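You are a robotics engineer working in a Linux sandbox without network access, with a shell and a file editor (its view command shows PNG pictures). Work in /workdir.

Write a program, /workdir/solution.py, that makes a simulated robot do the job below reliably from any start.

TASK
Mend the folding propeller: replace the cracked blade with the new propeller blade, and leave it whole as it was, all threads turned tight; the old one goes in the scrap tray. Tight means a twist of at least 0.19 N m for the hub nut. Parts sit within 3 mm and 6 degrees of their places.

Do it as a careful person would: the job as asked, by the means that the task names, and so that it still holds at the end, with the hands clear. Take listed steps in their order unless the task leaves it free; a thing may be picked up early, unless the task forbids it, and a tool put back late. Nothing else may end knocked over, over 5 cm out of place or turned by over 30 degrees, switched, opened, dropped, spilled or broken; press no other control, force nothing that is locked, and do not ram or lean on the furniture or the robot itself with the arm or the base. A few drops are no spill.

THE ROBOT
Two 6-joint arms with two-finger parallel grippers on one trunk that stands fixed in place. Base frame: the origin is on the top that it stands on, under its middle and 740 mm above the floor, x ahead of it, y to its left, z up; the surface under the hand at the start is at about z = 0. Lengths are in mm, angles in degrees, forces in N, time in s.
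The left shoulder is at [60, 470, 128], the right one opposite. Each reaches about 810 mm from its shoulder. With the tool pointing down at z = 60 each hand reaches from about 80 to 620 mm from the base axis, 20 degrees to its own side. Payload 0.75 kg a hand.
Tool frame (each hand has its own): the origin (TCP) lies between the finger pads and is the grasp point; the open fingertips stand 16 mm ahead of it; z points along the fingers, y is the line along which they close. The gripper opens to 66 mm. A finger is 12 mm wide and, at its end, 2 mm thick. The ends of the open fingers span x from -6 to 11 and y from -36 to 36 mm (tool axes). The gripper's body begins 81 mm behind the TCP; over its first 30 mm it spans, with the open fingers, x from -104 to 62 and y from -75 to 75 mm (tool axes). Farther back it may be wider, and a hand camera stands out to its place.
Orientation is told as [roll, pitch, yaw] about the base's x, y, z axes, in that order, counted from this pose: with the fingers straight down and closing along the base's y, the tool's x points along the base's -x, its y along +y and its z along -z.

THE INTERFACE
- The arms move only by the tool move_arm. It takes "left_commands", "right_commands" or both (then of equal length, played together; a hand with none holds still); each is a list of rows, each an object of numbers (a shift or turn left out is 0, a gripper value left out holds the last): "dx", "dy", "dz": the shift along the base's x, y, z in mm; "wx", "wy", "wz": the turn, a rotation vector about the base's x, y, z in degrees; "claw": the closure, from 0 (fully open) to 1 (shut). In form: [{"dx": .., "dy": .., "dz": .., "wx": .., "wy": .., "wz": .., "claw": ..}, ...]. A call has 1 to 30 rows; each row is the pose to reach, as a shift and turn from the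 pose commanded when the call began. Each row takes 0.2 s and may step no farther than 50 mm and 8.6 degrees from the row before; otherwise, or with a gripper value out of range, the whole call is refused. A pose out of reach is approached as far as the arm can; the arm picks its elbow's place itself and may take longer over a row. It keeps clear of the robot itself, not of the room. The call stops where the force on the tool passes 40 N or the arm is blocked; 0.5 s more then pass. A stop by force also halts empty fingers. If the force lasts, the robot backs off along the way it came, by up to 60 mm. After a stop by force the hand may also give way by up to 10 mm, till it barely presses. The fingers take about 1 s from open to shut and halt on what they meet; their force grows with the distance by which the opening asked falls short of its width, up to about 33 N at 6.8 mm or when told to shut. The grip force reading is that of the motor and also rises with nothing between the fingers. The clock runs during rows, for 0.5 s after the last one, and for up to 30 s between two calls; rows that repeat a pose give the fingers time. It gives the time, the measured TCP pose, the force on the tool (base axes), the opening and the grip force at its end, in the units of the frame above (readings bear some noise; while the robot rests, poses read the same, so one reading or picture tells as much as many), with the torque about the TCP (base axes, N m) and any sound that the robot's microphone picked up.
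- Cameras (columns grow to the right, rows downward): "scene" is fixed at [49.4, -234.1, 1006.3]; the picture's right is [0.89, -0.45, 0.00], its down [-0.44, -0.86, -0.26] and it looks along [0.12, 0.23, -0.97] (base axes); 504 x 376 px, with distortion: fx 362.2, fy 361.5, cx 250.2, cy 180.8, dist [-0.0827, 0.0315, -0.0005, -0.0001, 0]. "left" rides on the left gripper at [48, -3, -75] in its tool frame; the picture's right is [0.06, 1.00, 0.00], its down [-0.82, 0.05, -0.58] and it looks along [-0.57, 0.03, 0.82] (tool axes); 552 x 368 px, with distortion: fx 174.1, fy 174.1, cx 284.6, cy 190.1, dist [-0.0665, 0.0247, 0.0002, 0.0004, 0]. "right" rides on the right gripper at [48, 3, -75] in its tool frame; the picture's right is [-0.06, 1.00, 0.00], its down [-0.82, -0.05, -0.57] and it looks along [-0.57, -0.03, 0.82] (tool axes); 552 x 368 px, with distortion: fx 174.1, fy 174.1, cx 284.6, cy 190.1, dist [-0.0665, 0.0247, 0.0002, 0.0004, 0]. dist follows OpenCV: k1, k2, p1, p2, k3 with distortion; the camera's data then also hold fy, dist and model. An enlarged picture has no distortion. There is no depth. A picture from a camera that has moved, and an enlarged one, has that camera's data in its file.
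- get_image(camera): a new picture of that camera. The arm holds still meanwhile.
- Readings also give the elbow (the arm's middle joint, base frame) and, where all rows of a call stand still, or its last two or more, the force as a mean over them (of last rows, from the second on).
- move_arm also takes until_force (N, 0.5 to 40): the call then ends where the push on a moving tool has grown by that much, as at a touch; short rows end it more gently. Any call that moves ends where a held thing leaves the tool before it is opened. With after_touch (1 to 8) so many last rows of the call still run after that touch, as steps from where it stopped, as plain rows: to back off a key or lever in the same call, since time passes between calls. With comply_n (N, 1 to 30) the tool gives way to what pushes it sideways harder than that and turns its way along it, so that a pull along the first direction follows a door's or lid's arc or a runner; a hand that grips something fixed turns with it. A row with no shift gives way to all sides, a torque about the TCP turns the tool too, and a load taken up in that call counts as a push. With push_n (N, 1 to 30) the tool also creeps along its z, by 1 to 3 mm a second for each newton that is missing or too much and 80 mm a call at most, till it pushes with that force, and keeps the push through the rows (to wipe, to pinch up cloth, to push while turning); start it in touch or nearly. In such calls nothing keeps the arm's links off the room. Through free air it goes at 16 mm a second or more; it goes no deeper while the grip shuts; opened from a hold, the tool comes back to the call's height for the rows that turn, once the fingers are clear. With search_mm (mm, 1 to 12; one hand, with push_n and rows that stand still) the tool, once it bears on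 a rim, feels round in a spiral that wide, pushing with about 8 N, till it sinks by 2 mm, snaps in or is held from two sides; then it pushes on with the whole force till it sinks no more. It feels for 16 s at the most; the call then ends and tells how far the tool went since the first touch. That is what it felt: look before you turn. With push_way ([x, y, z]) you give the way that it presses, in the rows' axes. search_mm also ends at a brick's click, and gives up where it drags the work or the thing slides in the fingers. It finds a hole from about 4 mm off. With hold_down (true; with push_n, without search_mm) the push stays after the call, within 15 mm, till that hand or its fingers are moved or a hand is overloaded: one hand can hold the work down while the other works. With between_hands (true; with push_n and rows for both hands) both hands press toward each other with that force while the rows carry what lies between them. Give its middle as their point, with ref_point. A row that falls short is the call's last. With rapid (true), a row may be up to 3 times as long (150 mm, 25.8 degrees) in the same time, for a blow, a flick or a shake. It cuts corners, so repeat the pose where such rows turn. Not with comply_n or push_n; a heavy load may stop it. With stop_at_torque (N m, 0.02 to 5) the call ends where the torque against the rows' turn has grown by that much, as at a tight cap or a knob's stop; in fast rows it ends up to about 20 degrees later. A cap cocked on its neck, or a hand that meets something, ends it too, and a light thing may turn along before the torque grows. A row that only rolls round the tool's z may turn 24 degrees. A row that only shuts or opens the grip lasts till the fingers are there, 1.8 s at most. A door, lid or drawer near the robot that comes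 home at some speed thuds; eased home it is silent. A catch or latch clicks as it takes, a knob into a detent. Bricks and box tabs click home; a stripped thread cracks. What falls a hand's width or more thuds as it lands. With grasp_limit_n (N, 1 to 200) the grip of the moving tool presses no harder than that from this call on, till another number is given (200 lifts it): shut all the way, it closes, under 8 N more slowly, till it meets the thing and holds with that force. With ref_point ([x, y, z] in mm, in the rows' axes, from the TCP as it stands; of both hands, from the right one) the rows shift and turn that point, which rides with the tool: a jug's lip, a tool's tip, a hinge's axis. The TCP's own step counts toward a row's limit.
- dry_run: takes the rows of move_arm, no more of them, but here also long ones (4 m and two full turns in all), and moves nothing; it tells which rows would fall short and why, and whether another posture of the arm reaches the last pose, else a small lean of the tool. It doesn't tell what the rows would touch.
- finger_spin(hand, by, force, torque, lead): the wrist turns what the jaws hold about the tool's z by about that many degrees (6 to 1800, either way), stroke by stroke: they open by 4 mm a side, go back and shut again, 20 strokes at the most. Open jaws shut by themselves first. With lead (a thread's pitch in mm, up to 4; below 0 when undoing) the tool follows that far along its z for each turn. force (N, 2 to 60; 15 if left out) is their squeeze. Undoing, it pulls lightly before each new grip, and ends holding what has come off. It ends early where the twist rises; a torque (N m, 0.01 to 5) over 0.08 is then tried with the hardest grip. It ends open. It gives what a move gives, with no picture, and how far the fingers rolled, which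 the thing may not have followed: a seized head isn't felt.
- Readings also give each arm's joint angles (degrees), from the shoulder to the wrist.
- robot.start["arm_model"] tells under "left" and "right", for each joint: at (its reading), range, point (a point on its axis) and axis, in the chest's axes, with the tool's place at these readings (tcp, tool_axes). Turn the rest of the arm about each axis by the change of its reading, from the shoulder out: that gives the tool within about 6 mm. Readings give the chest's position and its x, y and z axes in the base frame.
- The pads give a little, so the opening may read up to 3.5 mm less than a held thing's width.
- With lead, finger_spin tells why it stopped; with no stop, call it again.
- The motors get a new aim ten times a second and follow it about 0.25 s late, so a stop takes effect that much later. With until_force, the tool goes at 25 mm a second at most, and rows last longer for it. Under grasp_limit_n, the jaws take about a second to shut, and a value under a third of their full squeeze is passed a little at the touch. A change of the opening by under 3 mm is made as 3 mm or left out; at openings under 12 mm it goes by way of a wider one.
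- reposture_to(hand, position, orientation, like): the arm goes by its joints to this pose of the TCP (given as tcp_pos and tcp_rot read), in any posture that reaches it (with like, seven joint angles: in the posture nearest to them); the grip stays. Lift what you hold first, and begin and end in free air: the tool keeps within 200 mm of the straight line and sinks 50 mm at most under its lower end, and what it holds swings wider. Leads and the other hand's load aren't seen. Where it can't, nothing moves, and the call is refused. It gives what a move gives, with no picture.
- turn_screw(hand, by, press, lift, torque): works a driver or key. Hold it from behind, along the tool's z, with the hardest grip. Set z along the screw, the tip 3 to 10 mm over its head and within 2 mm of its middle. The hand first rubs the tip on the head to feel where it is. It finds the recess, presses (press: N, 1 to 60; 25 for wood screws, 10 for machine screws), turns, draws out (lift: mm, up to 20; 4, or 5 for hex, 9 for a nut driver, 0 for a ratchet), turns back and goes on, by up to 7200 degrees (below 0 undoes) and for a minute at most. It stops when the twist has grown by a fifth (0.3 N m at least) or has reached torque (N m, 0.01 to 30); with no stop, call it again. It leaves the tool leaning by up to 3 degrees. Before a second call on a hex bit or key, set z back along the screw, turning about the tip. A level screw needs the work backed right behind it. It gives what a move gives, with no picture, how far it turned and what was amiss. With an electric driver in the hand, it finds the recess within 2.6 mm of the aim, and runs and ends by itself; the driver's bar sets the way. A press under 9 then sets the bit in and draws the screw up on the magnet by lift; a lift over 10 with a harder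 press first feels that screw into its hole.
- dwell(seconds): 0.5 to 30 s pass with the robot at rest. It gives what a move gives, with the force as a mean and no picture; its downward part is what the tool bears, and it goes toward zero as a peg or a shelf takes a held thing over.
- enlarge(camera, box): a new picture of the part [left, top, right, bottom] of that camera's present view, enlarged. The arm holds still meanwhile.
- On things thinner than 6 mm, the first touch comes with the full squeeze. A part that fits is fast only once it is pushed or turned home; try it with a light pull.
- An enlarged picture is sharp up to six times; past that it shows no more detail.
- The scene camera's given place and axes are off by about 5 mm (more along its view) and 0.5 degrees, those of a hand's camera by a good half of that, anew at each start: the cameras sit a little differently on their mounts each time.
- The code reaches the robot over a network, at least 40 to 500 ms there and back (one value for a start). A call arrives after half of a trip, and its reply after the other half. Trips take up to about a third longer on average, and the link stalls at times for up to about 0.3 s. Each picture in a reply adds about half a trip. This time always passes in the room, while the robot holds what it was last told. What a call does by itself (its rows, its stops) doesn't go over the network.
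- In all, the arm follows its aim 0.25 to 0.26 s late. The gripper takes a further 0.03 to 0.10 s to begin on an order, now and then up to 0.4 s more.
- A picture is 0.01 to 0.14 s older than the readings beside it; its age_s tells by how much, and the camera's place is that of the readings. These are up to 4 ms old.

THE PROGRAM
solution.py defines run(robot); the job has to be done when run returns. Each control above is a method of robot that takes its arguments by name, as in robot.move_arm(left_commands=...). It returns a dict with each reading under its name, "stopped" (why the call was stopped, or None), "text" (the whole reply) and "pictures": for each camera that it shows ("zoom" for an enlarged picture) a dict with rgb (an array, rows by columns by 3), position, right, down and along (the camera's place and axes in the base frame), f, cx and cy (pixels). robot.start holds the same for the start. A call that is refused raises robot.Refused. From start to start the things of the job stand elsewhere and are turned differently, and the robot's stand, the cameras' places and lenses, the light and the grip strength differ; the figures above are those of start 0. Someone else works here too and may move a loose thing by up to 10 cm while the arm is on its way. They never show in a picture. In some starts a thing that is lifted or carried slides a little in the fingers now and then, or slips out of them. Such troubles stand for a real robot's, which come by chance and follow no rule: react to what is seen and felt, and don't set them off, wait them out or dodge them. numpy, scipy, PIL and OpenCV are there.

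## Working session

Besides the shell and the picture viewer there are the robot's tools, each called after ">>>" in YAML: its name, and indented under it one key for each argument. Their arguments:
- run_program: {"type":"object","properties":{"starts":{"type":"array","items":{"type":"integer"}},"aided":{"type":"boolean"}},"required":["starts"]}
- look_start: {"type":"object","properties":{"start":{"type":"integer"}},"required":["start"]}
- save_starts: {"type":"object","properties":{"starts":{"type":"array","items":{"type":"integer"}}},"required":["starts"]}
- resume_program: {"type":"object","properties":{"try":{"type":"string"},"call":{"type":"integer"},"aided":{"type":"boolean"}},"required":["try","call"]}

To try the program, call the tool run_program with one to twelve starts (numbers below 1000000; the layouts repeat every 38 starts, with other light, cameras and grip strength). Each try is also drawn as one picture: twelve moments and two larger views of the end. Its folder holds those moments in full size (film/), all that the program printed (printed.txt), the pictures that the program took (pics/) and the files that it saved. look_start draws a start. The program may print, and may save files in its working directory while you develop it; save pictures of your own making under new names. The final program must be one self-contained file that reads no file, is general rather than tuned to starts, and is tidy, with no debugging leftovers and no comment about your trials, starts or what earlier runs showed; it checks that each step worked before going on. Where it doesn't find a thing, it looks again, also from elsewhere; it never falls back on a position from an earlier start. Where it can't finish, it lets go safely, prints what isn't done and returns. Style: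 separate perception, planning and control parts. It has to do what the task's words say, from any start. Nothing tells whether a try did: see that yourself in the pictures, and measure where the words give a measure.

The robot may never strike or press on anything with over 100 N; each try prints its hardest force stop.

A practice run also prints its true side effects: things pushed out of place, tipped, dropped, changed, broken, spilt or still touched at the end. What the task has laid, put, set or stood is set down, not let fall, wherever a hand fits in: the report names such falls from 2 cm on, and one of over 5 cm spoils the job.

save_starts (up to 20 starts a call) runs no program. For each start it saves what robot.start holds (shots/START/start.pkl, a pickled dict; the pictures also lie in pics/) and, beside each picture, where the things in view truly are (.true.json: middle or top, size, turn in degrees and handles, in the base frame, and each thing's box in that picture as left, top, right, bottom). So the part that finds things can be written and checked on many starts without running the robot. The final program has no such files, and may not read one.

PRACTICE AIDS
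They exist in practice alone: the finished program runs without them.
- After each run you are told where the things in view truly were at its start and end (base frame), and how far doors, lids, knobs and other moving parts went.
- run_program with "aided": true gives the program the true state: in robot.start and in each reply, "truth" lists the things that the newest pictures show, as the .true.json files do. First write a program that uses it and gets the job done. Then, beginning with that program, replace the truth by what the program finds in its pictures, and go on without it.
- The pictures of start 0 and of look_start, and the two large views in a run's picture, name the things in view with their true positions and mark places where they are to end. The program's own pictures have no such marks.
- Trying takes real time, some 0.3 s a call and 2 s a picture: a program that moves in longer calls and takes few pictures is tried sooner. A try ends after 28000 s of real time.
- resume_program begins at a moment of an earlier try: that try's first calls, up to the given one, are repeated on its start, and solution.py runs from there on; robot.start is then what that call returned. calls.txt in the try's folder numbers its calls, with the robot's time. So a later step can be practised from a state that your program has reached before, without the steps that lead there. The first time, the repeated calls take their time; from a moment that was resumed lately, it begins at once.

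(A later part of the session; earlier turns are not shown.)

View /tmp/m.png

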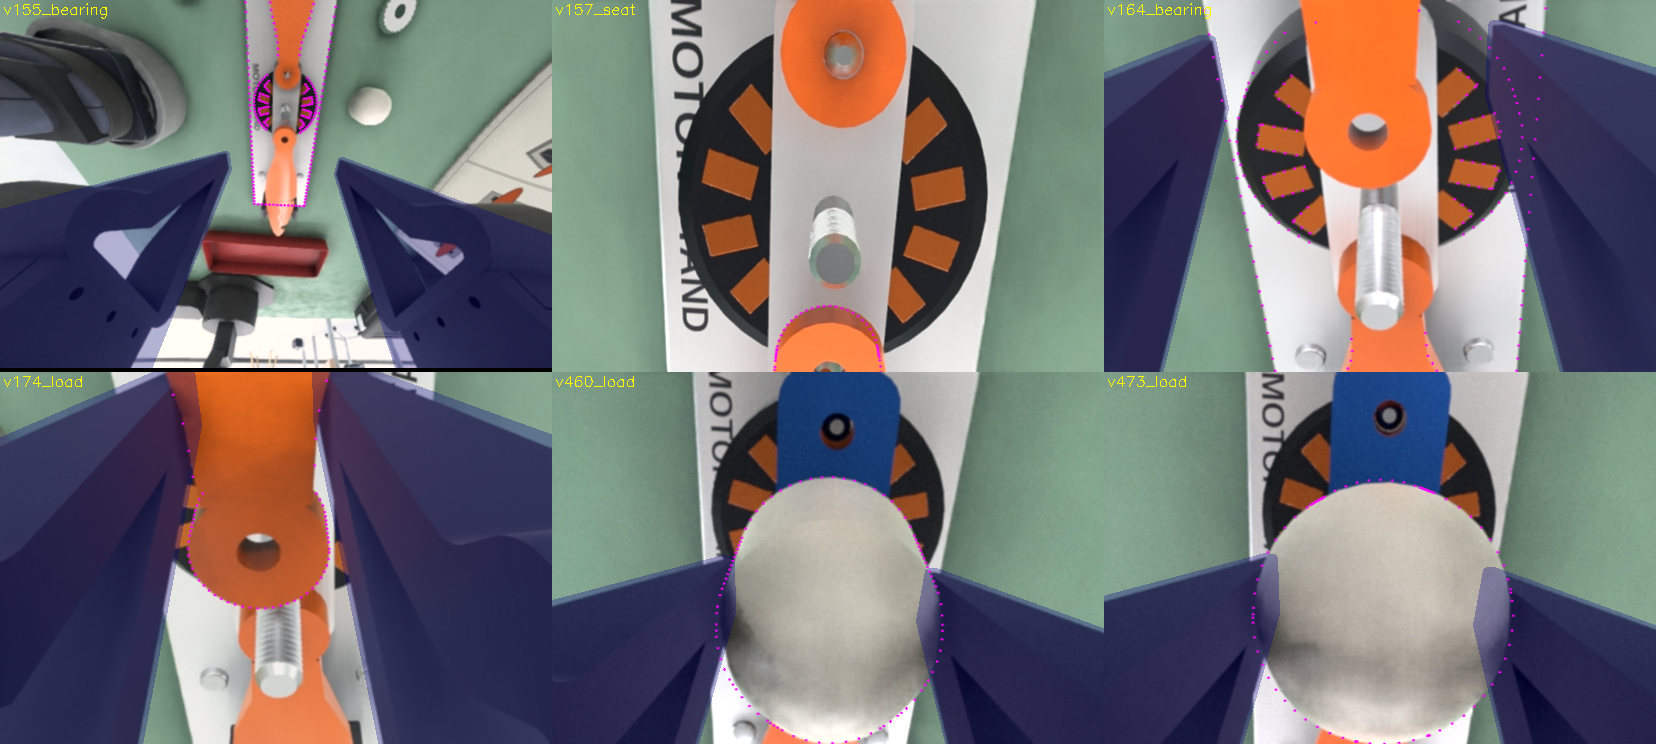

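```bash
cd /workdir; cat b.sh; wc -l dev/p*.py dev/dbg.py; cat dev/p0_geom.py dev/p1_vision.py
```

```text
#!/bin/bash
cd /workdir/dev; cat p0_geom.py p1_vision.py p2_shapes.py p3_find.py p4_arm.py p5_plan.py p6_skills.py p7_job.py dbg.py "$@" > ../solution.py; python3 -m py_compile ../solution.py
   98 dev/p0_geom.py
  297 dev/p1_vision.py
   99 dev/p2_shapes.py
  133 dev/p3_find.py
  255 dev/p4_arm.py
   97 dev/p5_plan.py
  382 dev/p6_skills.py
  213 dev/p7_job.py
   10 dev/pic.py
   67 dev/dbg.py
 1651 total
import copy
from collections import namedtuple

import cv2
import numpy as np
from scipy.spatial.transform import Rotation

# ============================================================================
# Geometry. A pose is a 4 x 4 matrix; lengths are in mm, angles in degrees.
# ============================================================================

X, Y, Z = np.eye(3)
FINGERS_DOWN = np.diag([-1.0, 1.0, -1.0])


def turn(vector):
    return Rotation.from_rotvec(np.asarray(vector, float), degrees=True).as_matrix()


def turn_vector(rotation):
    return Rotation.from_matrix(rotation).as_rotvec(degrees=True)


def pose(place=(0, 0, 0), rotation=None):
    out = np.eye(4)
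    out[:3, 3] = place
    if rotation is not None:
        out[:3, :3] = rotation
    return out


def flat_pose(place, yaw=0.0):
    return pose(place, turn(yaw * Z))


def tool_pose(place, yaw=0.0):
    """The tool with its fingers straight down."""
    return pose(place, turn(yaw * Z) @ FINGERS_DOWN)


def inverse(p):
    return pose(-p[:3, :3].T @ p[:3, 3], p[:3, :3].T)


def carry(p, points):
    return np.asarray(points, float) @ p[:3, :3].T + p[:3, 3]


def shifted(p, shift):
    return pose(p[:3, 3] + shift, p[:3, :3])


def gap(goal, now):
    """Shift and turn that take one pose to the other, as six numbers."""
    return np.r_[goal[:3, 3] - now[:3, 3], turn_vector(goal[:3, :3] @ now[:3, :3].T)]


def stepped(p, step):
    return pose(p[:3, 3] + step[:3], turn(step[3:]) @ p[:3, :3])


def at_height(p, z):
    return shifted(p, (z - p[2, 3]) * Z)


def line_through(poses, shift, angle):
    """Poses on straight lines through the given ones, no more than this shift and this angle apart."""
    line = [poses[0]]
    for last, goal in zip(poses, poses[1:]):
        step = gap(goal, last)
        count = int(np.ceil(max(norm(step[:3]) / shift, norm(step[3:]) / angle, 1e-6)))
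        line += [stepped(last, step * k / count) for k in range(1, count + 1)]
    return line


def norm(vector):
    return float(np.linalg.norm(vector))


def unit(vectors):
    return vectors / np.maximum(np.linalg.norm(vectors, axis=-1, keepdims=True), 1e-9)


def wrap(angle, period=360.0):
    return (angle + period / 2) % period - period / 2


def bearing(vector):
    return float(np.degrees(np.arctan2(vector[1], vector[0])))


def yaw_of(p):
    return bearing(p[:3, 0])


def tilt_of(p):
    return float(np.degrees(np.arccos(np.clip(p[2, 2], -1, 1))))


# ============================================================================
# Perception: pictures, colours, and fitting a shape's outline to a picture
# ============================================================================

TABLE_COLOUR = np.array([122.0, 152.0, 132.0])


def ramp(value, low, high):
    return np.clip((value - low) / (high - low), 0, 1)


def chroma(rgb):
    logs = np.log(rgb + 6.0)
    return logs[..., 0] - logs[..., 1], logs[..., 2] - logs[..., 1]


def colours(rgb):
    """How well each pixel matches each of the job's materials, from 0 to 1."""
    red, blue = chroma(rgb)
    light = rgb.max(-1)
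    green = -red - blue
    bluish = ramp(blue - red, 0.45, 0.9) * ramp(blue, 0.05, 0.2)
    warm = ramp(-blue, 0.15, 0.3) * ramp(light, 60, 90)
    return {
        "table": ramp(green, 0.14, 0.24) * ramp(-red, 0.02, 0.1) * ramp(blue, 0.06, -0.02)
        * ramp(-blue, 0.5, 0.35) * ramp(light, 35, 55),
        "orange": warm * ramp(red, 0.28, 0.45) * ramp(red + blue, 0.55, 0.35),
        "wood": warm * ramp(red, 0.02, 0.1) * ramp(red, 0.45, 0.3) * ramp(-blue, 1.0, 0.75),
        "red": ramp(red, 0.45, 0.65) * ramp(red + blue, 0.35, 0.55) * ramp(light, 35, 55),
        "blue": bluish,
        "pale": ramp(np.hypot(red, blue), 0.3, 0.17) * ramp(green, 0.24, 0.14) * ramp(light, 75, 105),
        "dark": ramp(light, 100, 75) * (1 - bluish),
        "light": ramp(light, 85, 110),
    }


def balanced(rgb):
    """The picture with the camera's cast and exposure taken out, by the table top's colour."""
    rgb = rgb.astype(np.float32)
    few = rgb[::4, ::4].reshape(-1, 3)
    red, blue = chroma(few)
    top = (red < -0.1) & (red > -0.45) & (blue < -0.03) & (blue > -0.35) & (few[:, 1] > 70)
    if top.mean() < 0.03:
        return rgb
    gain = TABLE_COLOUR / np.median(few[top], 0)
    return rgb * (gain * np.clip(gain[1], 0.8, 1.4) / gain[1]).astype(np.float32)


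class View:
    """One picture and its camera. 'camera' is the best known pose of that camera."""

    def __init__(self, picture):
        axes = np.column_stack([picture["right"], picture["down"], picture["along"]])
        self.camera = pose(picture["position"], Rotation.from_matrix(axes).as_matrix())
        self.focal = np.array([picture["f"], picture.get("fy", picture["f"])], float)
        self.centre = np.array([picture["cx"], picture["cy"]], float)
        self.dist = np.array(picture.get("dist", np.zeros(5)), float)
        self.image = cv2.GaussianBlur(balanced(np.asarray(picture["rgb"])), (0, 0), 0.6)
        self.size = np.array(self.image.shape[1::-1])
        self.hidden = np.zeros(self.image.shape[:2], np.uint8)

    def pixels(self, points):
        local = carry(inverse(self.camera), points)
        xy = local[..., :2] / np.maximum(local[..., 2:], 1.0)
        x, y = xy[..., 0], xy[..., 1]
        r2 = np.minimum(x * x + y * y, 4.0)
        k1, k2, p1, p2, k3 = self.dist
        radial = 1 + r2 * (k1 + r2 * (k2 + r2 * k3))
        bent = np.stack([x * radial + 2 * p1 * x * y + p2 * (r2 + 2 * x * x),
                         y * radial + p1 * (r2 + 2 * y * y) + 2 * p2 * x * y], -1)
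        return bent * self.focal + self.centre

    def lookup(self, layer, pixels):
        flat = np.clip(pixels.reshape(-1, pixels.shape[-2], 2), -9, 9999).astype(np.float32)
        found = cv2.remap(layer, flat, None, cv2.INTER_LINEAR, borderMode=cv2.BORDER_REPLICATE)
        return found.reshape(pixels.shape[:-1] + layer.shape[2:])

    def shows(self, pixels):
        inside = np.all((pixels > 1) & (pixels < self.size - 2), -1)
        return inside & (self.lookup(self.hidden, pixels) == 0)

    def hide(self, pixels, margin=0):
        """Marks the convex patch round these pixels as covered by something nearer."""
        patch = cv2.convexHull(np.clip(pixels, -9999, 9999).round().astype(np.int32))
        cv2.fillConvexPoly(self.hidden, patch, 255)
        if margin:
            cv2.polylines(self.hidden, [patch], True, 255, int(2 * margin) + 1)

    def within(self, frame):
        """This view with its camera told in another frame."""
        view = copy.copy(self)
        view.camera = inverse(frame) @ self.camera
        return view

    def without(self, points, margin=2.0):
        """This view with a convex body, and some millimetres round it, left out."""
        view = copy.copy(self)
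        view.hidden = self.hidden.copy()
        view.hide(view.pixels(points), margin * view.scale(points.mean(0)))
        return view

    def scale(self, point):
        """Pixels to a millimetre at this point."""
        return self.focal[0] / max(carry(inverse(self.camera), point)[2], 40.0)


def ring(radius, z, centre=(0, 0), count=40):
    angle = np.arange(count) * 2 * np.pi / count
    return np.c_[centre[0] + radius * np.cos(angle), centre[1] + radius * np.sin(angle), np.full(count, z)]


def lathe(profile, centre=(0, 0)):
    return np.vstack([ring(radius, z, centre) for radius, z in profile])


def slab(length, width, heights, corner=0.0):
    arc = np.linspace(0, np.pi / 2, 6 if corner else 1)
    return np.array([(sx * (length / 2 - corner) + corner * np.cos(t),
                      sy * (width / 2 - corner) + corner * np.sin(t), z)
                     for k, (sx, sy) in enumerate([(1, 1), (-1, 1), (-1, -1), (1, -1)])
                     for t in arc + k * np.pi / 2 for z in heights])


class Contour:
    """A line that parts one material (on its inner side) from others."""

    def __init__(self, vertices, inside, outside, step, keep=None, weight=1.0):
        self.vertices = np.asarray(vertices, float)
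        self.inside, self.outside = inside.split(), outside.split()
        self.step, self.keep, self.weight = step, keep, weight
        self.place = pose()

    def at(self, place, weight=1.0):
        moved = copy.copy(self)
        moved.place, moved.weight = place @ self.place, self.weight * weight
        return moved

    def line(self, eye):
        return self.vertices

    def outline(self, eye):
        """Evenly spread points of the line as seen from eye, and its direction at each."""
        line = self.line(carry(inverse(self.place), eye))
        legs = np.diff(line, axis=0)
        ends = np.r_[0, np.cumsum(np.linalg.norm(legs, axis=1))]
        marks = np.arange(self.step / 2, ends[-1], self.step)
        leg = np.searchsorted(ends, marks, "right") - 1
        ways = unit(legs)[leg]
        points = line[leg] + ways * (marks - ends[leg])[:, None]
        kept = self.keep(points) if self.keep else slice(None)
        return carry(self.place, points[kept]), ways[kept] @ self.place[:3, :3].T


class Solid(Contour):
    """The silhouette of a convex body."""

    def line(self, eye):
        rays = unit(self.vertices - eye)
        ahead = unit(rays.mean(0))
        for _ in range(40):
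            widest = rays[np.argmin(rays @ ahead)]
            if widest @ ahead > 0.2:
                break
            ahead = unit(ahead + 0.2 * widest)
        side = unit(np.cross(ahead, X if abs(ahead[0]) < 0.8 else Y))
        flat = np.c_[rays @ side, rays @ np.cross(ahead, side)] / np.maximum(rays @ ahead, 0.01)[:, None]
        loop = cv2.convexHull((flat * 1000).astype(np.float32), returnPoints=False)[:, 0]
        return self.vertices[np.r_[loop, loop[0]]]


class Loft(Contour):
    """The silhouette of a long body, given as cross-sections along its x."""

    def line(self, eye):
        rays, (dy, dz) = self.vertices - eye, -eye[1:]
        angle = np.arctan2(dy * rays[..., 2] - dz * rays[..., 1], dy * rays[..., 1] + dz * rays[..., 2])
        k = np.arange(len(rays))
        return np.vstack([self.vertices[k, angle.argmax(1)], self.vertices[k, angle.argmin(1)][::-1]])


def find_edges(view, contour, place, reach):
    """Looks across a contour, up to reach pixels to either side, for its change of material.

    Gives the contour's points in view, the pixels of the edges found, their normals and their weights."""
    points, ways = contour.outline(carry(inverse(place), view.camera[:3, 3]))
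    at = view.pixels(carry(place, points))
    seen = view.shows(at) if len(at) else []
    if not np.any(seen):
        return np.zeros((0, 3)), np.zeros((0, 2)), np.zeros((0, 2)), np.zeros(0)
    points, at = points[seen], at[seen]
    way = unit(view.pixels(carry(place, points + 0.1 * ways[seen])) - at)
    normal = np.c_[way[:, 1], -way[:, 0]]
    steps = np.arange(-2 * round(reach) - 8, 2 * round(reach) + 9) / 2
    spots = at[:, None] + steps[None, :, None] * normal[:, None]
    rgb = sum(view.lookup(view.image, spots + k * way[:, None]) for k in (-0.8, 0, 0.8)) / 3
    kinds, shown = colours(rgb), view.shows(spots)
    inner = np.max([kinds[k] for k in contour.inside], 0) * shown
    outer = np.max([kinds[k] for k in contour.outside], 0) * shown * (1 - inner)
    slope = np.linalg.norm(np.gradient(rgb, axis=1), axis=-1)
    middle = np.arange(8, len(steps) - 8)
    fits = (inner[:, middle - 3] + inner[:, middle - 5]) * (outer[:, middle + 3] + outer[:, middle + 5]) / 4
    best = (fits * slope[:, middle] * np.exp(-0.5 * (steps[middle] / reach) ** 2)).argmax(1)
    window = middle[best][:, None] + np.arange(-3, 4)
    peak = np.take_along_axis(slope, window, 1)
    sharp = peak[:, 3] / np.maximum(peak.max(1), 1e-6)
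    weight = ramp(fits[np.arange(len(at)), best], 0.25, 0.6) * ramp(peak[:, 3], 1.5, 4) * ramp(sharp, 0.5, 0.8)
    peak = np.maximum(peak - 0.5 * peak.max(1, keepdims=True), 0) + 1e-9
    offset = (peak * steps[window]).sum(1) / peak.sum(1)
    return points, at + offset[:, None] * normal, normal, weight


Fit = namedtuple("Fit", "pose support count doubt")


def fit(views, shape, guess, spread, reach=6.0, start=None):
    """The pose near guess at which the shape's contours lie on the edges in the views.

    spread: how far the guess may be off, in three shifts and three turns. reach: how far to look, in mm.
    The result also tells the share and number of points that met an edge, and the doubt left in the pose."""
    spread = np.asarray(spread, float)
    step = np.zeros(6) if start is None else gap(start, guess)
    for stage in (1.0, 0.7, 0.45, 0.25, 0.1, 0.0, 0.0):
        place, edges = stepped(guess, step), []
        for view in views:
            width = float(np.clip(reach * stage * view.scale(place[:3, 3]), 2.0, 30.0))
            found = [find_edges(view, contour, place, width) for contour in shape]
            trust = np.concatenate([np.full(len(f[0]), c.weight) for c, f in zip(shape, found)])
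            noise = max(0.3 + view.focal[0] / 3000, width / 6)
            edges.append((view, noise, trust, *map(np.concatenate, zip(*found))))
        weight = np.concatenate([e[-1] for e in edges])
        trust = np.concatenate([e[2] for e in edges])

        def misses(trial):
            moved = stepped(guess, trial)
            return np.concatenate([((view.pixels(carry(moved, points)) - spots) * normals).sum(1) / noise
                                   for view, noise, _, points, spots, normals, _ in edges])

        for _ in range(4):
            miss = misses(step)
            slopes = np.array([(misses(step + 0.01 * axis) - miss) / 0.01 for axis in np.eye(6)]).T
            share = 0.25 * weight * trust / (1 + miss ** 2)
            stiffness = slopes.T @ (slopes * share[:, None]) + np.diag(spread ** -2.0)
            step = step - np.linalg.solve(stiffness, slopes.T @ (share * miss) + step / spread ** 2)
    met = int(np.sum((weight > 0.3) & (np.abs(misses(step)) < 2.5)))
    return Fit(stepped(guess, step), met / max(len(weight), 1), met, np.sqrt(np.diag(np.linalg.inv(stiffness))))


def top_view(view, z, middle, radius, cell):
    """The colours on the level z round a point as maps (rows along x), and the cells' places."""
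    offsets = np.arange(-round(radius / cell), round(radius / cell) + 1) * cell
    xs, ys = np.meshgrid(middle[0] + offsets, middle[1] + offsets, indexing="ij")
    points = np.stack([xs, ys, np.full_like(xs, z)], -1)
    spots = view.pixels(points)
    local = carry(inverse(view.camera), points)
    shown = view.shows(spots) & (local[..., 2] > 0.45 * np.linalg.norm(local, axis=-1))
    maps = {k: v * shown for k, v in colours(view.lookup(view.image, spots)).items()}
    return {**maps, "shown": shown}, points


def stencils(outlines, yaws, half, cell):
    """A footprint drawn on a map's grid, once for each yaw."""
    for yaw in yaws:
        inside = np.zeros((2 * half + 1,) * 2, np.uint8)
        for outline in outlines:
            corners = carry(flat_pose((0, 0, 0), yaw), outline)[:, 1::-1] / cell + half
            cv2.fillPoly(inside, [np.round(corners * 16).astype(np.int32)], 1, shift=4)
        yield inside


def search(view, material, ground, outlines, z, middle, radius, yaws, cell=2.5, most=3):
    """The level poses, best first, at which a footprint is filled with a material and bordered by the ground.

    A part of the footprint may be out of view or behind something dark, such as an arm."""
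    half = int(max(np.linalg.norm(o[:, :2], axis=1).max() for o in outlines) / cell) + 6
    maps, points = top_view(view, z, middle, radius + half * cell, cell)
    paint, floor = (np.max([maps[k] for k in kinds.split()], 0) for kinds in (material, ground))
    clear = np.max([maps["shown"] - maps["dark"], paint, floor], 0)

    def share(layer, patch):
        patch = (patch / patch.sum()).astype(np.float32)
        met, seen = (cv2.matchTemplate(m.astype(np.float32), patch, cv2.TM_CCORR) for m in (layer, clear))
        return met / (0.3 + 0.7 * np.maximum(seen, 0.4))

    scores = np.array([share(paint, inside) * share(floor, cv2.dilate(inside, disc(5)) - cv2.dilate(inside, disc(2)))
                       for inside in stencils(outlines, yaws, half, cell)])
    found = []
    for _ in range(most):
        k, row, column = np.unravel_index(scores.argmax(), scores.shape)
        found.append((float(scores[k, row, column]), flat_pose(points[row + half, column + half], yaws[k])))
        near = max(half // 3, 4)
        scores[:, max(row - near, 0):row + near + 1, max(column - near, 0):column + near + 1] = -1
    return found


def disc(radius):
    return cv2.getStructuringElement(cv2.MORPH_ELLIPSE, (2 * radius + 1,) * 2)
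```

```bash
cd /workdir; cat dev/p2_shapes.py dev/p3_find.py
```

```text
# ============================================================================
# Perception: the shapes of the things. The stand's origin is on the table under
# the shaft, its y along the blades; a part's origin is under its middle (a
# blade's under its hole), with x along the part.
# ============================================================================

PIN_OFFSET, PIN_TOP, SHAFT_TOP = 26.0, 60.0, 86.0
BLADE_SEAT, BAR_SEAT, NUT_SEAT = 45.0, 53.0, 62.0
THREAD_START, THREAD_PITCH = 69.1, 1.25
REST_HEIGHT, TRAY_FLOOR, TRAY_RIM, BLADE_MIDDLE = 24.0, 4.0, 28.0, 77.0

BLADE_SECTIONS = [(12, 8.4, 8), (20, 8.7, 8), (28, 10.9, 6), (38, 14.2, 3), (50, 16.8, 1.4), (62, 18.2, 1.2),
                  (74, 18.9, 1), (86, 17.9, 1), (100, 16.8, 1), (115, 14.6, 1), (130, 12.6, 1), (142, 10.1, 0.8),
                  (152, 7.7, 0.6), (159, 4.8, 0.5), (163.5, 1.4, 0.5)]
WING_BODY = np.array([[(x, -half, 0), (x, half, 0), (x, half, top), (x, -half, top)]
                      for x, half, top in BLADE_SECTIONS])
ROOT_BODY = lathe([(10.45, 0), (10.45, 8)])
BAR_BODY = slab(73.6, 24, (0, 9), 6.0)
NUT_BODY = lathe([(13, 0), (13, 14.5)])
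SPINNER_BODY = lathe([(17.97, 0), (17.97, 25.5), (17.3, 29.4), (15.4, 33.4), (13.1, 37), (11, 40), (8, 42.5), (1, 46)])
TRAY_BODY = slab(230, 100, (0, TRAY_RIM), 6.0)
STAND_BODY = slab(80, 390, (0, 55))
BLADE_FOOTPRINT = np.vstack([WING_BODY[:, 0], WING_BODY[::-1, 1], ring(10.45, 0, count=12)[2:11]])

ANYTHING = "table pale wood red dark blue orange"


def other_than(material):
    return ANYTHING.replace(material, "")


def placed(shape, place, weight=1.0):
    return [contour.at(place, weight) for contour in shape]


WING = [Loft(WING_BODY, "orange", other_than("orange"), 2.0)]
BLADE = WING + [Solid(ROOT_BODY, "orange", other_than("orange"), 0.6, keep=lambda p: p[:, 0] < 6)]
BAR = [Solid(BAR_BODY, "blue", other_than("blue"), 1.0)]
KNURL = np.array([ring(12.15 if k % 2 else 13.05, 14.1, count=48)[k % 48] for k in range(48, -1, -1)])
NUT = [Contour(KNURL, "pale", other_than("pale"), 0.62),
       Solid(ring(4.25, 14.5), other_than("pale"), "pale", 0.7)]
SPINNER = [Solid(SPINNER_BODY, "pale", other_than("pale"), 1.0)]
TRAY = [Solid(TRAY_BODY, "red", "table pale", 3.0)]

PLATE = [Solid(slab(79.7, 300, [6.6]), "pale", "table", 3.0)]
MOTOR = [Solid(lathe([(30.8, 28), (30.8, 36)]), "dark", "pale table", 1.5, keep=lambda p: abs(p[:, 0]) > 17)]
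MOTOR += [Solid(carry(flat_pose((0, 0, 39), angle), slab(10, 6, [0]) + 21 * X), "orange", "dark", 1.2,
                keep=lambda p: abs(p[:, 0]) > 16) for angle in (15, 45, 135, 165, 195, 225, 315, 345)]

# A finger's silhouette, in the tool's frame with the jaws shut.
FINGER_EDGE = np.array([(11.8, 13.65, -4), (9.0, 1.4, 16), (9.0, 0, 16), (-1.2, 0, 16), (-8.45, 2.0, -4)])


def finger_edges(opening):
    edge = FINGER_EDGE + opening / 2 * Y
    return edge[::-1], edge * (1, -1, 1)


def blade_seat(side):
    """A blade's pose on the stand; side is +1 for the pin towards the stand's +y, else -1."""
    return flat_pose((0, side * PIN_OFFSET, BLADE_SEAT), side * 90)


class Part:
    """A loose part: how it looks, how it is gripped, and where it was last known to be.

    bodies are convex and together cover it; it is found by its footprint at the height 'sight'. It looks the
    same after a turn by 'period' (0: any turn). It slides onto a tip at the height 'mouth' of the stand."""

    def __init__(self, name, material, shape, bodies, footprint, sight, period, width, grip, mouth):
        self.name, self.material, self.shape, self.bodies = name, material, shape, bodies
        self.footprint, self.sight, self.period = footprint, sight, period
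        self.width, self.grip, self.mouth = width, np.array(grip, float), mouth
        self.points = np.vstack(bodies)
        self.seat = self.pose = None
        self.mounted = self.lost = False

    def fit(self, views, guess, spread, reach):
        """Fits the part's shape to the views. A round part keeps the guess's turn about its axis."""
        if self.period:
            return fit(views, self.shape, guess, spread, reach)
        twists = (0, 5, 10) if self.shape is NUT else (0,)
        fits = [fit(views, self.shape, guess @ pose(rotation=turn(twist * Z)), [*spread[:5], 4], reach)
                for twist in twists]
        best = max(fits, key=lambda found: found.count)
        return best._replace(pose=best.pose @ pose(rotation=turn(-yaw_of(inverse(guess) @ best.pose) * Z)))


def blade(name):
    bodies = [ROOT_BODY, WING_BODY[:3].reshape(-1, 3), WING_BODY[2:].reshape(-1, 3)]
    return Part(name, "orange", BLADE, bodies, BLADE_FOOTPRINT, 3, 360, 18.0, (20.5, 0, 17.5), PIN_TOP)


def hub_parts():
    return (Part("clamp bar", "blue", BAR, [BAR_BODY], slab(74, 24, [0], 6), 8, 180, 24.0, (3, 0, 18), SHAFT_TOP),
            Part("hub nut", "pale", NUT, [NUT_BODY], ring(12, 0), 14, 0, 25.5, (1, 0, 19.5), SHAFT_TOP),
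            Part("spinner", "pale", SPINNER, [SPINNER_BODY], ring(19, 0), 24, 0, 36.0, (2.5, 0, 26), SHAFT_TOP))


# ============================================================================
# Perception: finding things
# ============================================================================

WORK_AREA = (230.0, 0.0), 480.0


def find_stand(view, seats, middle, radius, yaws):
    """The stand's rough pose, by the blades on these seats; None if they are not seen."""
    footprints = [carry(seat, BLADE_FOOTPRINT) for seat in seats]
    score, place = search(view, "orange", "pale table blue dark red", footprints, BLADE_SEAT, middle, radius, yaws,
                          most=1)[0]
    log('find stand', score, six(place))  #DBG
    return shifted(place, -BLADE_SEAT * Z) if score > 0.42 else None


def find_part(view, part, middle, radius):
    """The pose of a part that lies level near a point; None if it is not seen."""
    levels = [TRAY_FLOOR, REST_HEIGHT] if part.period == 360 else [0.0]
    yaws = np.arange(0, part.period or 1, 4.0)
    cell = 2.5 if part.period else 1.5
    guesses = [(score, shifted(place, -part.sight * Z)) for z in levels for score, place in
               search(view, part.material, "table wood red", [part.footprint], z + part.sight, middle, radius, yaws,
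                      cell)]
    guesses.sort(key=lambda guess: -guess[0])
    log('find', part.name, [round(g[0], 2) for g in guesses])  #DBG
    guesses = [guess for score, guess in guesses[:4] if score > max(0.3, 0.75 * guesses[0][0])]
    if part.period == 360:
        guesses += [guess @ flat_pose((2 * BLADE_MIDDLE, 0, 0), 180) for guess in guesses]
    fits = [part.fit([view], guess, [8, 8, 4, 1, 1, 5], 8) for guess in guesses]
    for f in fits: log('   fit', six(f.pose), f.support, f.count)  #DBG
    fits = [found for found in fits if found.support > 0.4]
    return max(fits, key=lambda found: found.support * found.count).pose if fits else None


def find_tray(view, middle, radius):
    """The scrap tray's pose, with x along it; None unless a side and an end of it are seen."""
    cell, half, yaws = 4.0, 33, np.arange(0, 180, 3.0)
    maps, points = top_view(view, TRAY_RIM - 4, middle, radius + half * cell, cell)
    evidence = (maps["red"] - maps["table"]).astype(np.float32)
    scores = np.array([cv2.matchTemplate(evidence, inside.astype(np.float32), cv2.TM_CCORR) / inside.sum()
                       for inside in stencils([slab(230, 100, [0])], yaws, half, cell)])
    k, row, column = np.unravel_index(scores.argmax(), scores.shape)
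    guess = flat_pose(points[row + half, column + half] * (1, 1, 0), yaws[k])
    found = fit([view], TRAY, guess, [10, 10, 2, 1, 1, 4], 14)
    log('tray', scores.max(), six(guess), six(found.pose), found.support, found.count, found.doubt); keep('tray', view, (TRAY, found.pose))  #DBG
    if scores.max() < 0.15 or found.support < 0.4 or found.doubt[:2].max() > 4:
        return None
    return flat_pose(found.pose[:3, 3] * (1, 1, 0), yaw_of(found.pose))


def blemish(view, place):
    """The share of a blade's outer half that is not plain orange; None if too little of it is in view."""
    spots = np.array([(x, y, 1) for x in np.arange(70, 150, 0.5)
                      for y in np.linspace(-0.7, 0.7, 25) * np.interp(x, *np.array(BLADE_SECTIONS).T[:2])])
    pixels = view.pixels(carry(place, spots))
    rgb = view.lookup(view.image, pixels)
    kinds = colours(rgb)
    seen = view.shows(pixels) & (kinds["dark"] < 0.5)
    if seen.mean() < 0.6:
        return None
    red = chroma(rgb[seen])[0]
    return float(np.mean(red < 0.72 * np.median(red)))


class Room:
    """A map of the table: where it is bare, and where something tall may stand."""

    CELL = 5.0

    def __init__(self, views, stand, columns):
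        layers, points = zip(*[top_view(view, 0, *WORK_AREA, self.CELL) for view in views])
        self.corner, self.columns = points[0][0, 0, :2], columns

        def seen(kinds):
            found = np.max([maps[kind] for maps in layers for kind in kinds.split()], 0) > 0.4
            return cv2.morphologyEx(found.astype(np.uint8), cv2.MORPH_CLOSE, disc(1))

        on_stand = np.all(np.abs(carry(inverse(stand), points[0])[..., :2]) < STAND_BODY.max(0)[:2], -1)
        low = cv2.morphologyEx(seen("table red wood orange") | on_stand, cv2.MORPH_OPEN, disc(3))
        self.bare, self.depth = (cv2.distanceTransform(layer, cv2.DIST_L2, 5) * self.CELL
                                 for layer in (seen("table") & ~on_stand, 1 - low))

    def lookup(self, layer, points):
        cells = np.clip(np.round((points[..., :2] - self.corner) / self.CELL).astype(int), 0, len(layer) - 1)
        return layer[cells[..., 0], cells[..., 1]]

    def space(self, points):
        """How far the table is bare round each point."""
        return self.lookup(self.bare, points)

    def intrusion(self, points):
        """How deep the points reach into the robot's own columns, or over things that may be tall."""
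        depth = self.lookup(self.depth, points) - 0.25 * points[..., 2]
        for middle, radius in self.columns:
            depth = np.maximum(depth, 2 * (radius - np.linalg.norm(points[..., :2] - middle[:2], axis=-1)))
        return float(max(depth.max(), 0.0))


class Bench:
    """What is known of the table and of the things on it."""

    def __init__(self):
        self.stand = self.tray = self.room = None
        self.good, self.cracked, self.new = map(blade, ("good blade", "cracked blade", "new blade"))
        self.bar, self.nut, self.spinner = hub_parts()
        self.parts = self.good, self.cracked, self.new, self.bar, self.nut, self.spinner

    def mount(self, part, height=None):
        """Notes that a part is on its pin or shaft: seated, or else at this height."""
        part.pose = self.stand @ (part.seat if height is None else at_height(part.seat, height))
        part.mounted = True

    def landmarks(self):
        """The stand's shape, with the parts that are on it."""
        return PLATE + MOTOR + [part.shape[0].at(inverse(self.stand) @ part.pose, 0.25) for part in self.parts
                                if part.mounted and part.period]

    def clear(self, view, part):
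        """A view without the stand, and without the other parts that are of this part's colour."""
        view = view.without(carry(self.stand, STAND_BODY), 0)
        for other in self.parts:
            if other is not part and other.pose is not None and other.material == part.material:
                view = view.without(carry(other.pose, other.points), 4)
        return view


def in_tray(tray, place):
    """Whether a blade at this pose lies within the tray's walls."""
    inside = np.abs(carry(inverse(tray) @ place, BLADE_FOOTPRINT)).max(0)
    return bool(np.all(inside < TRAY_BODY.max(0)))
```

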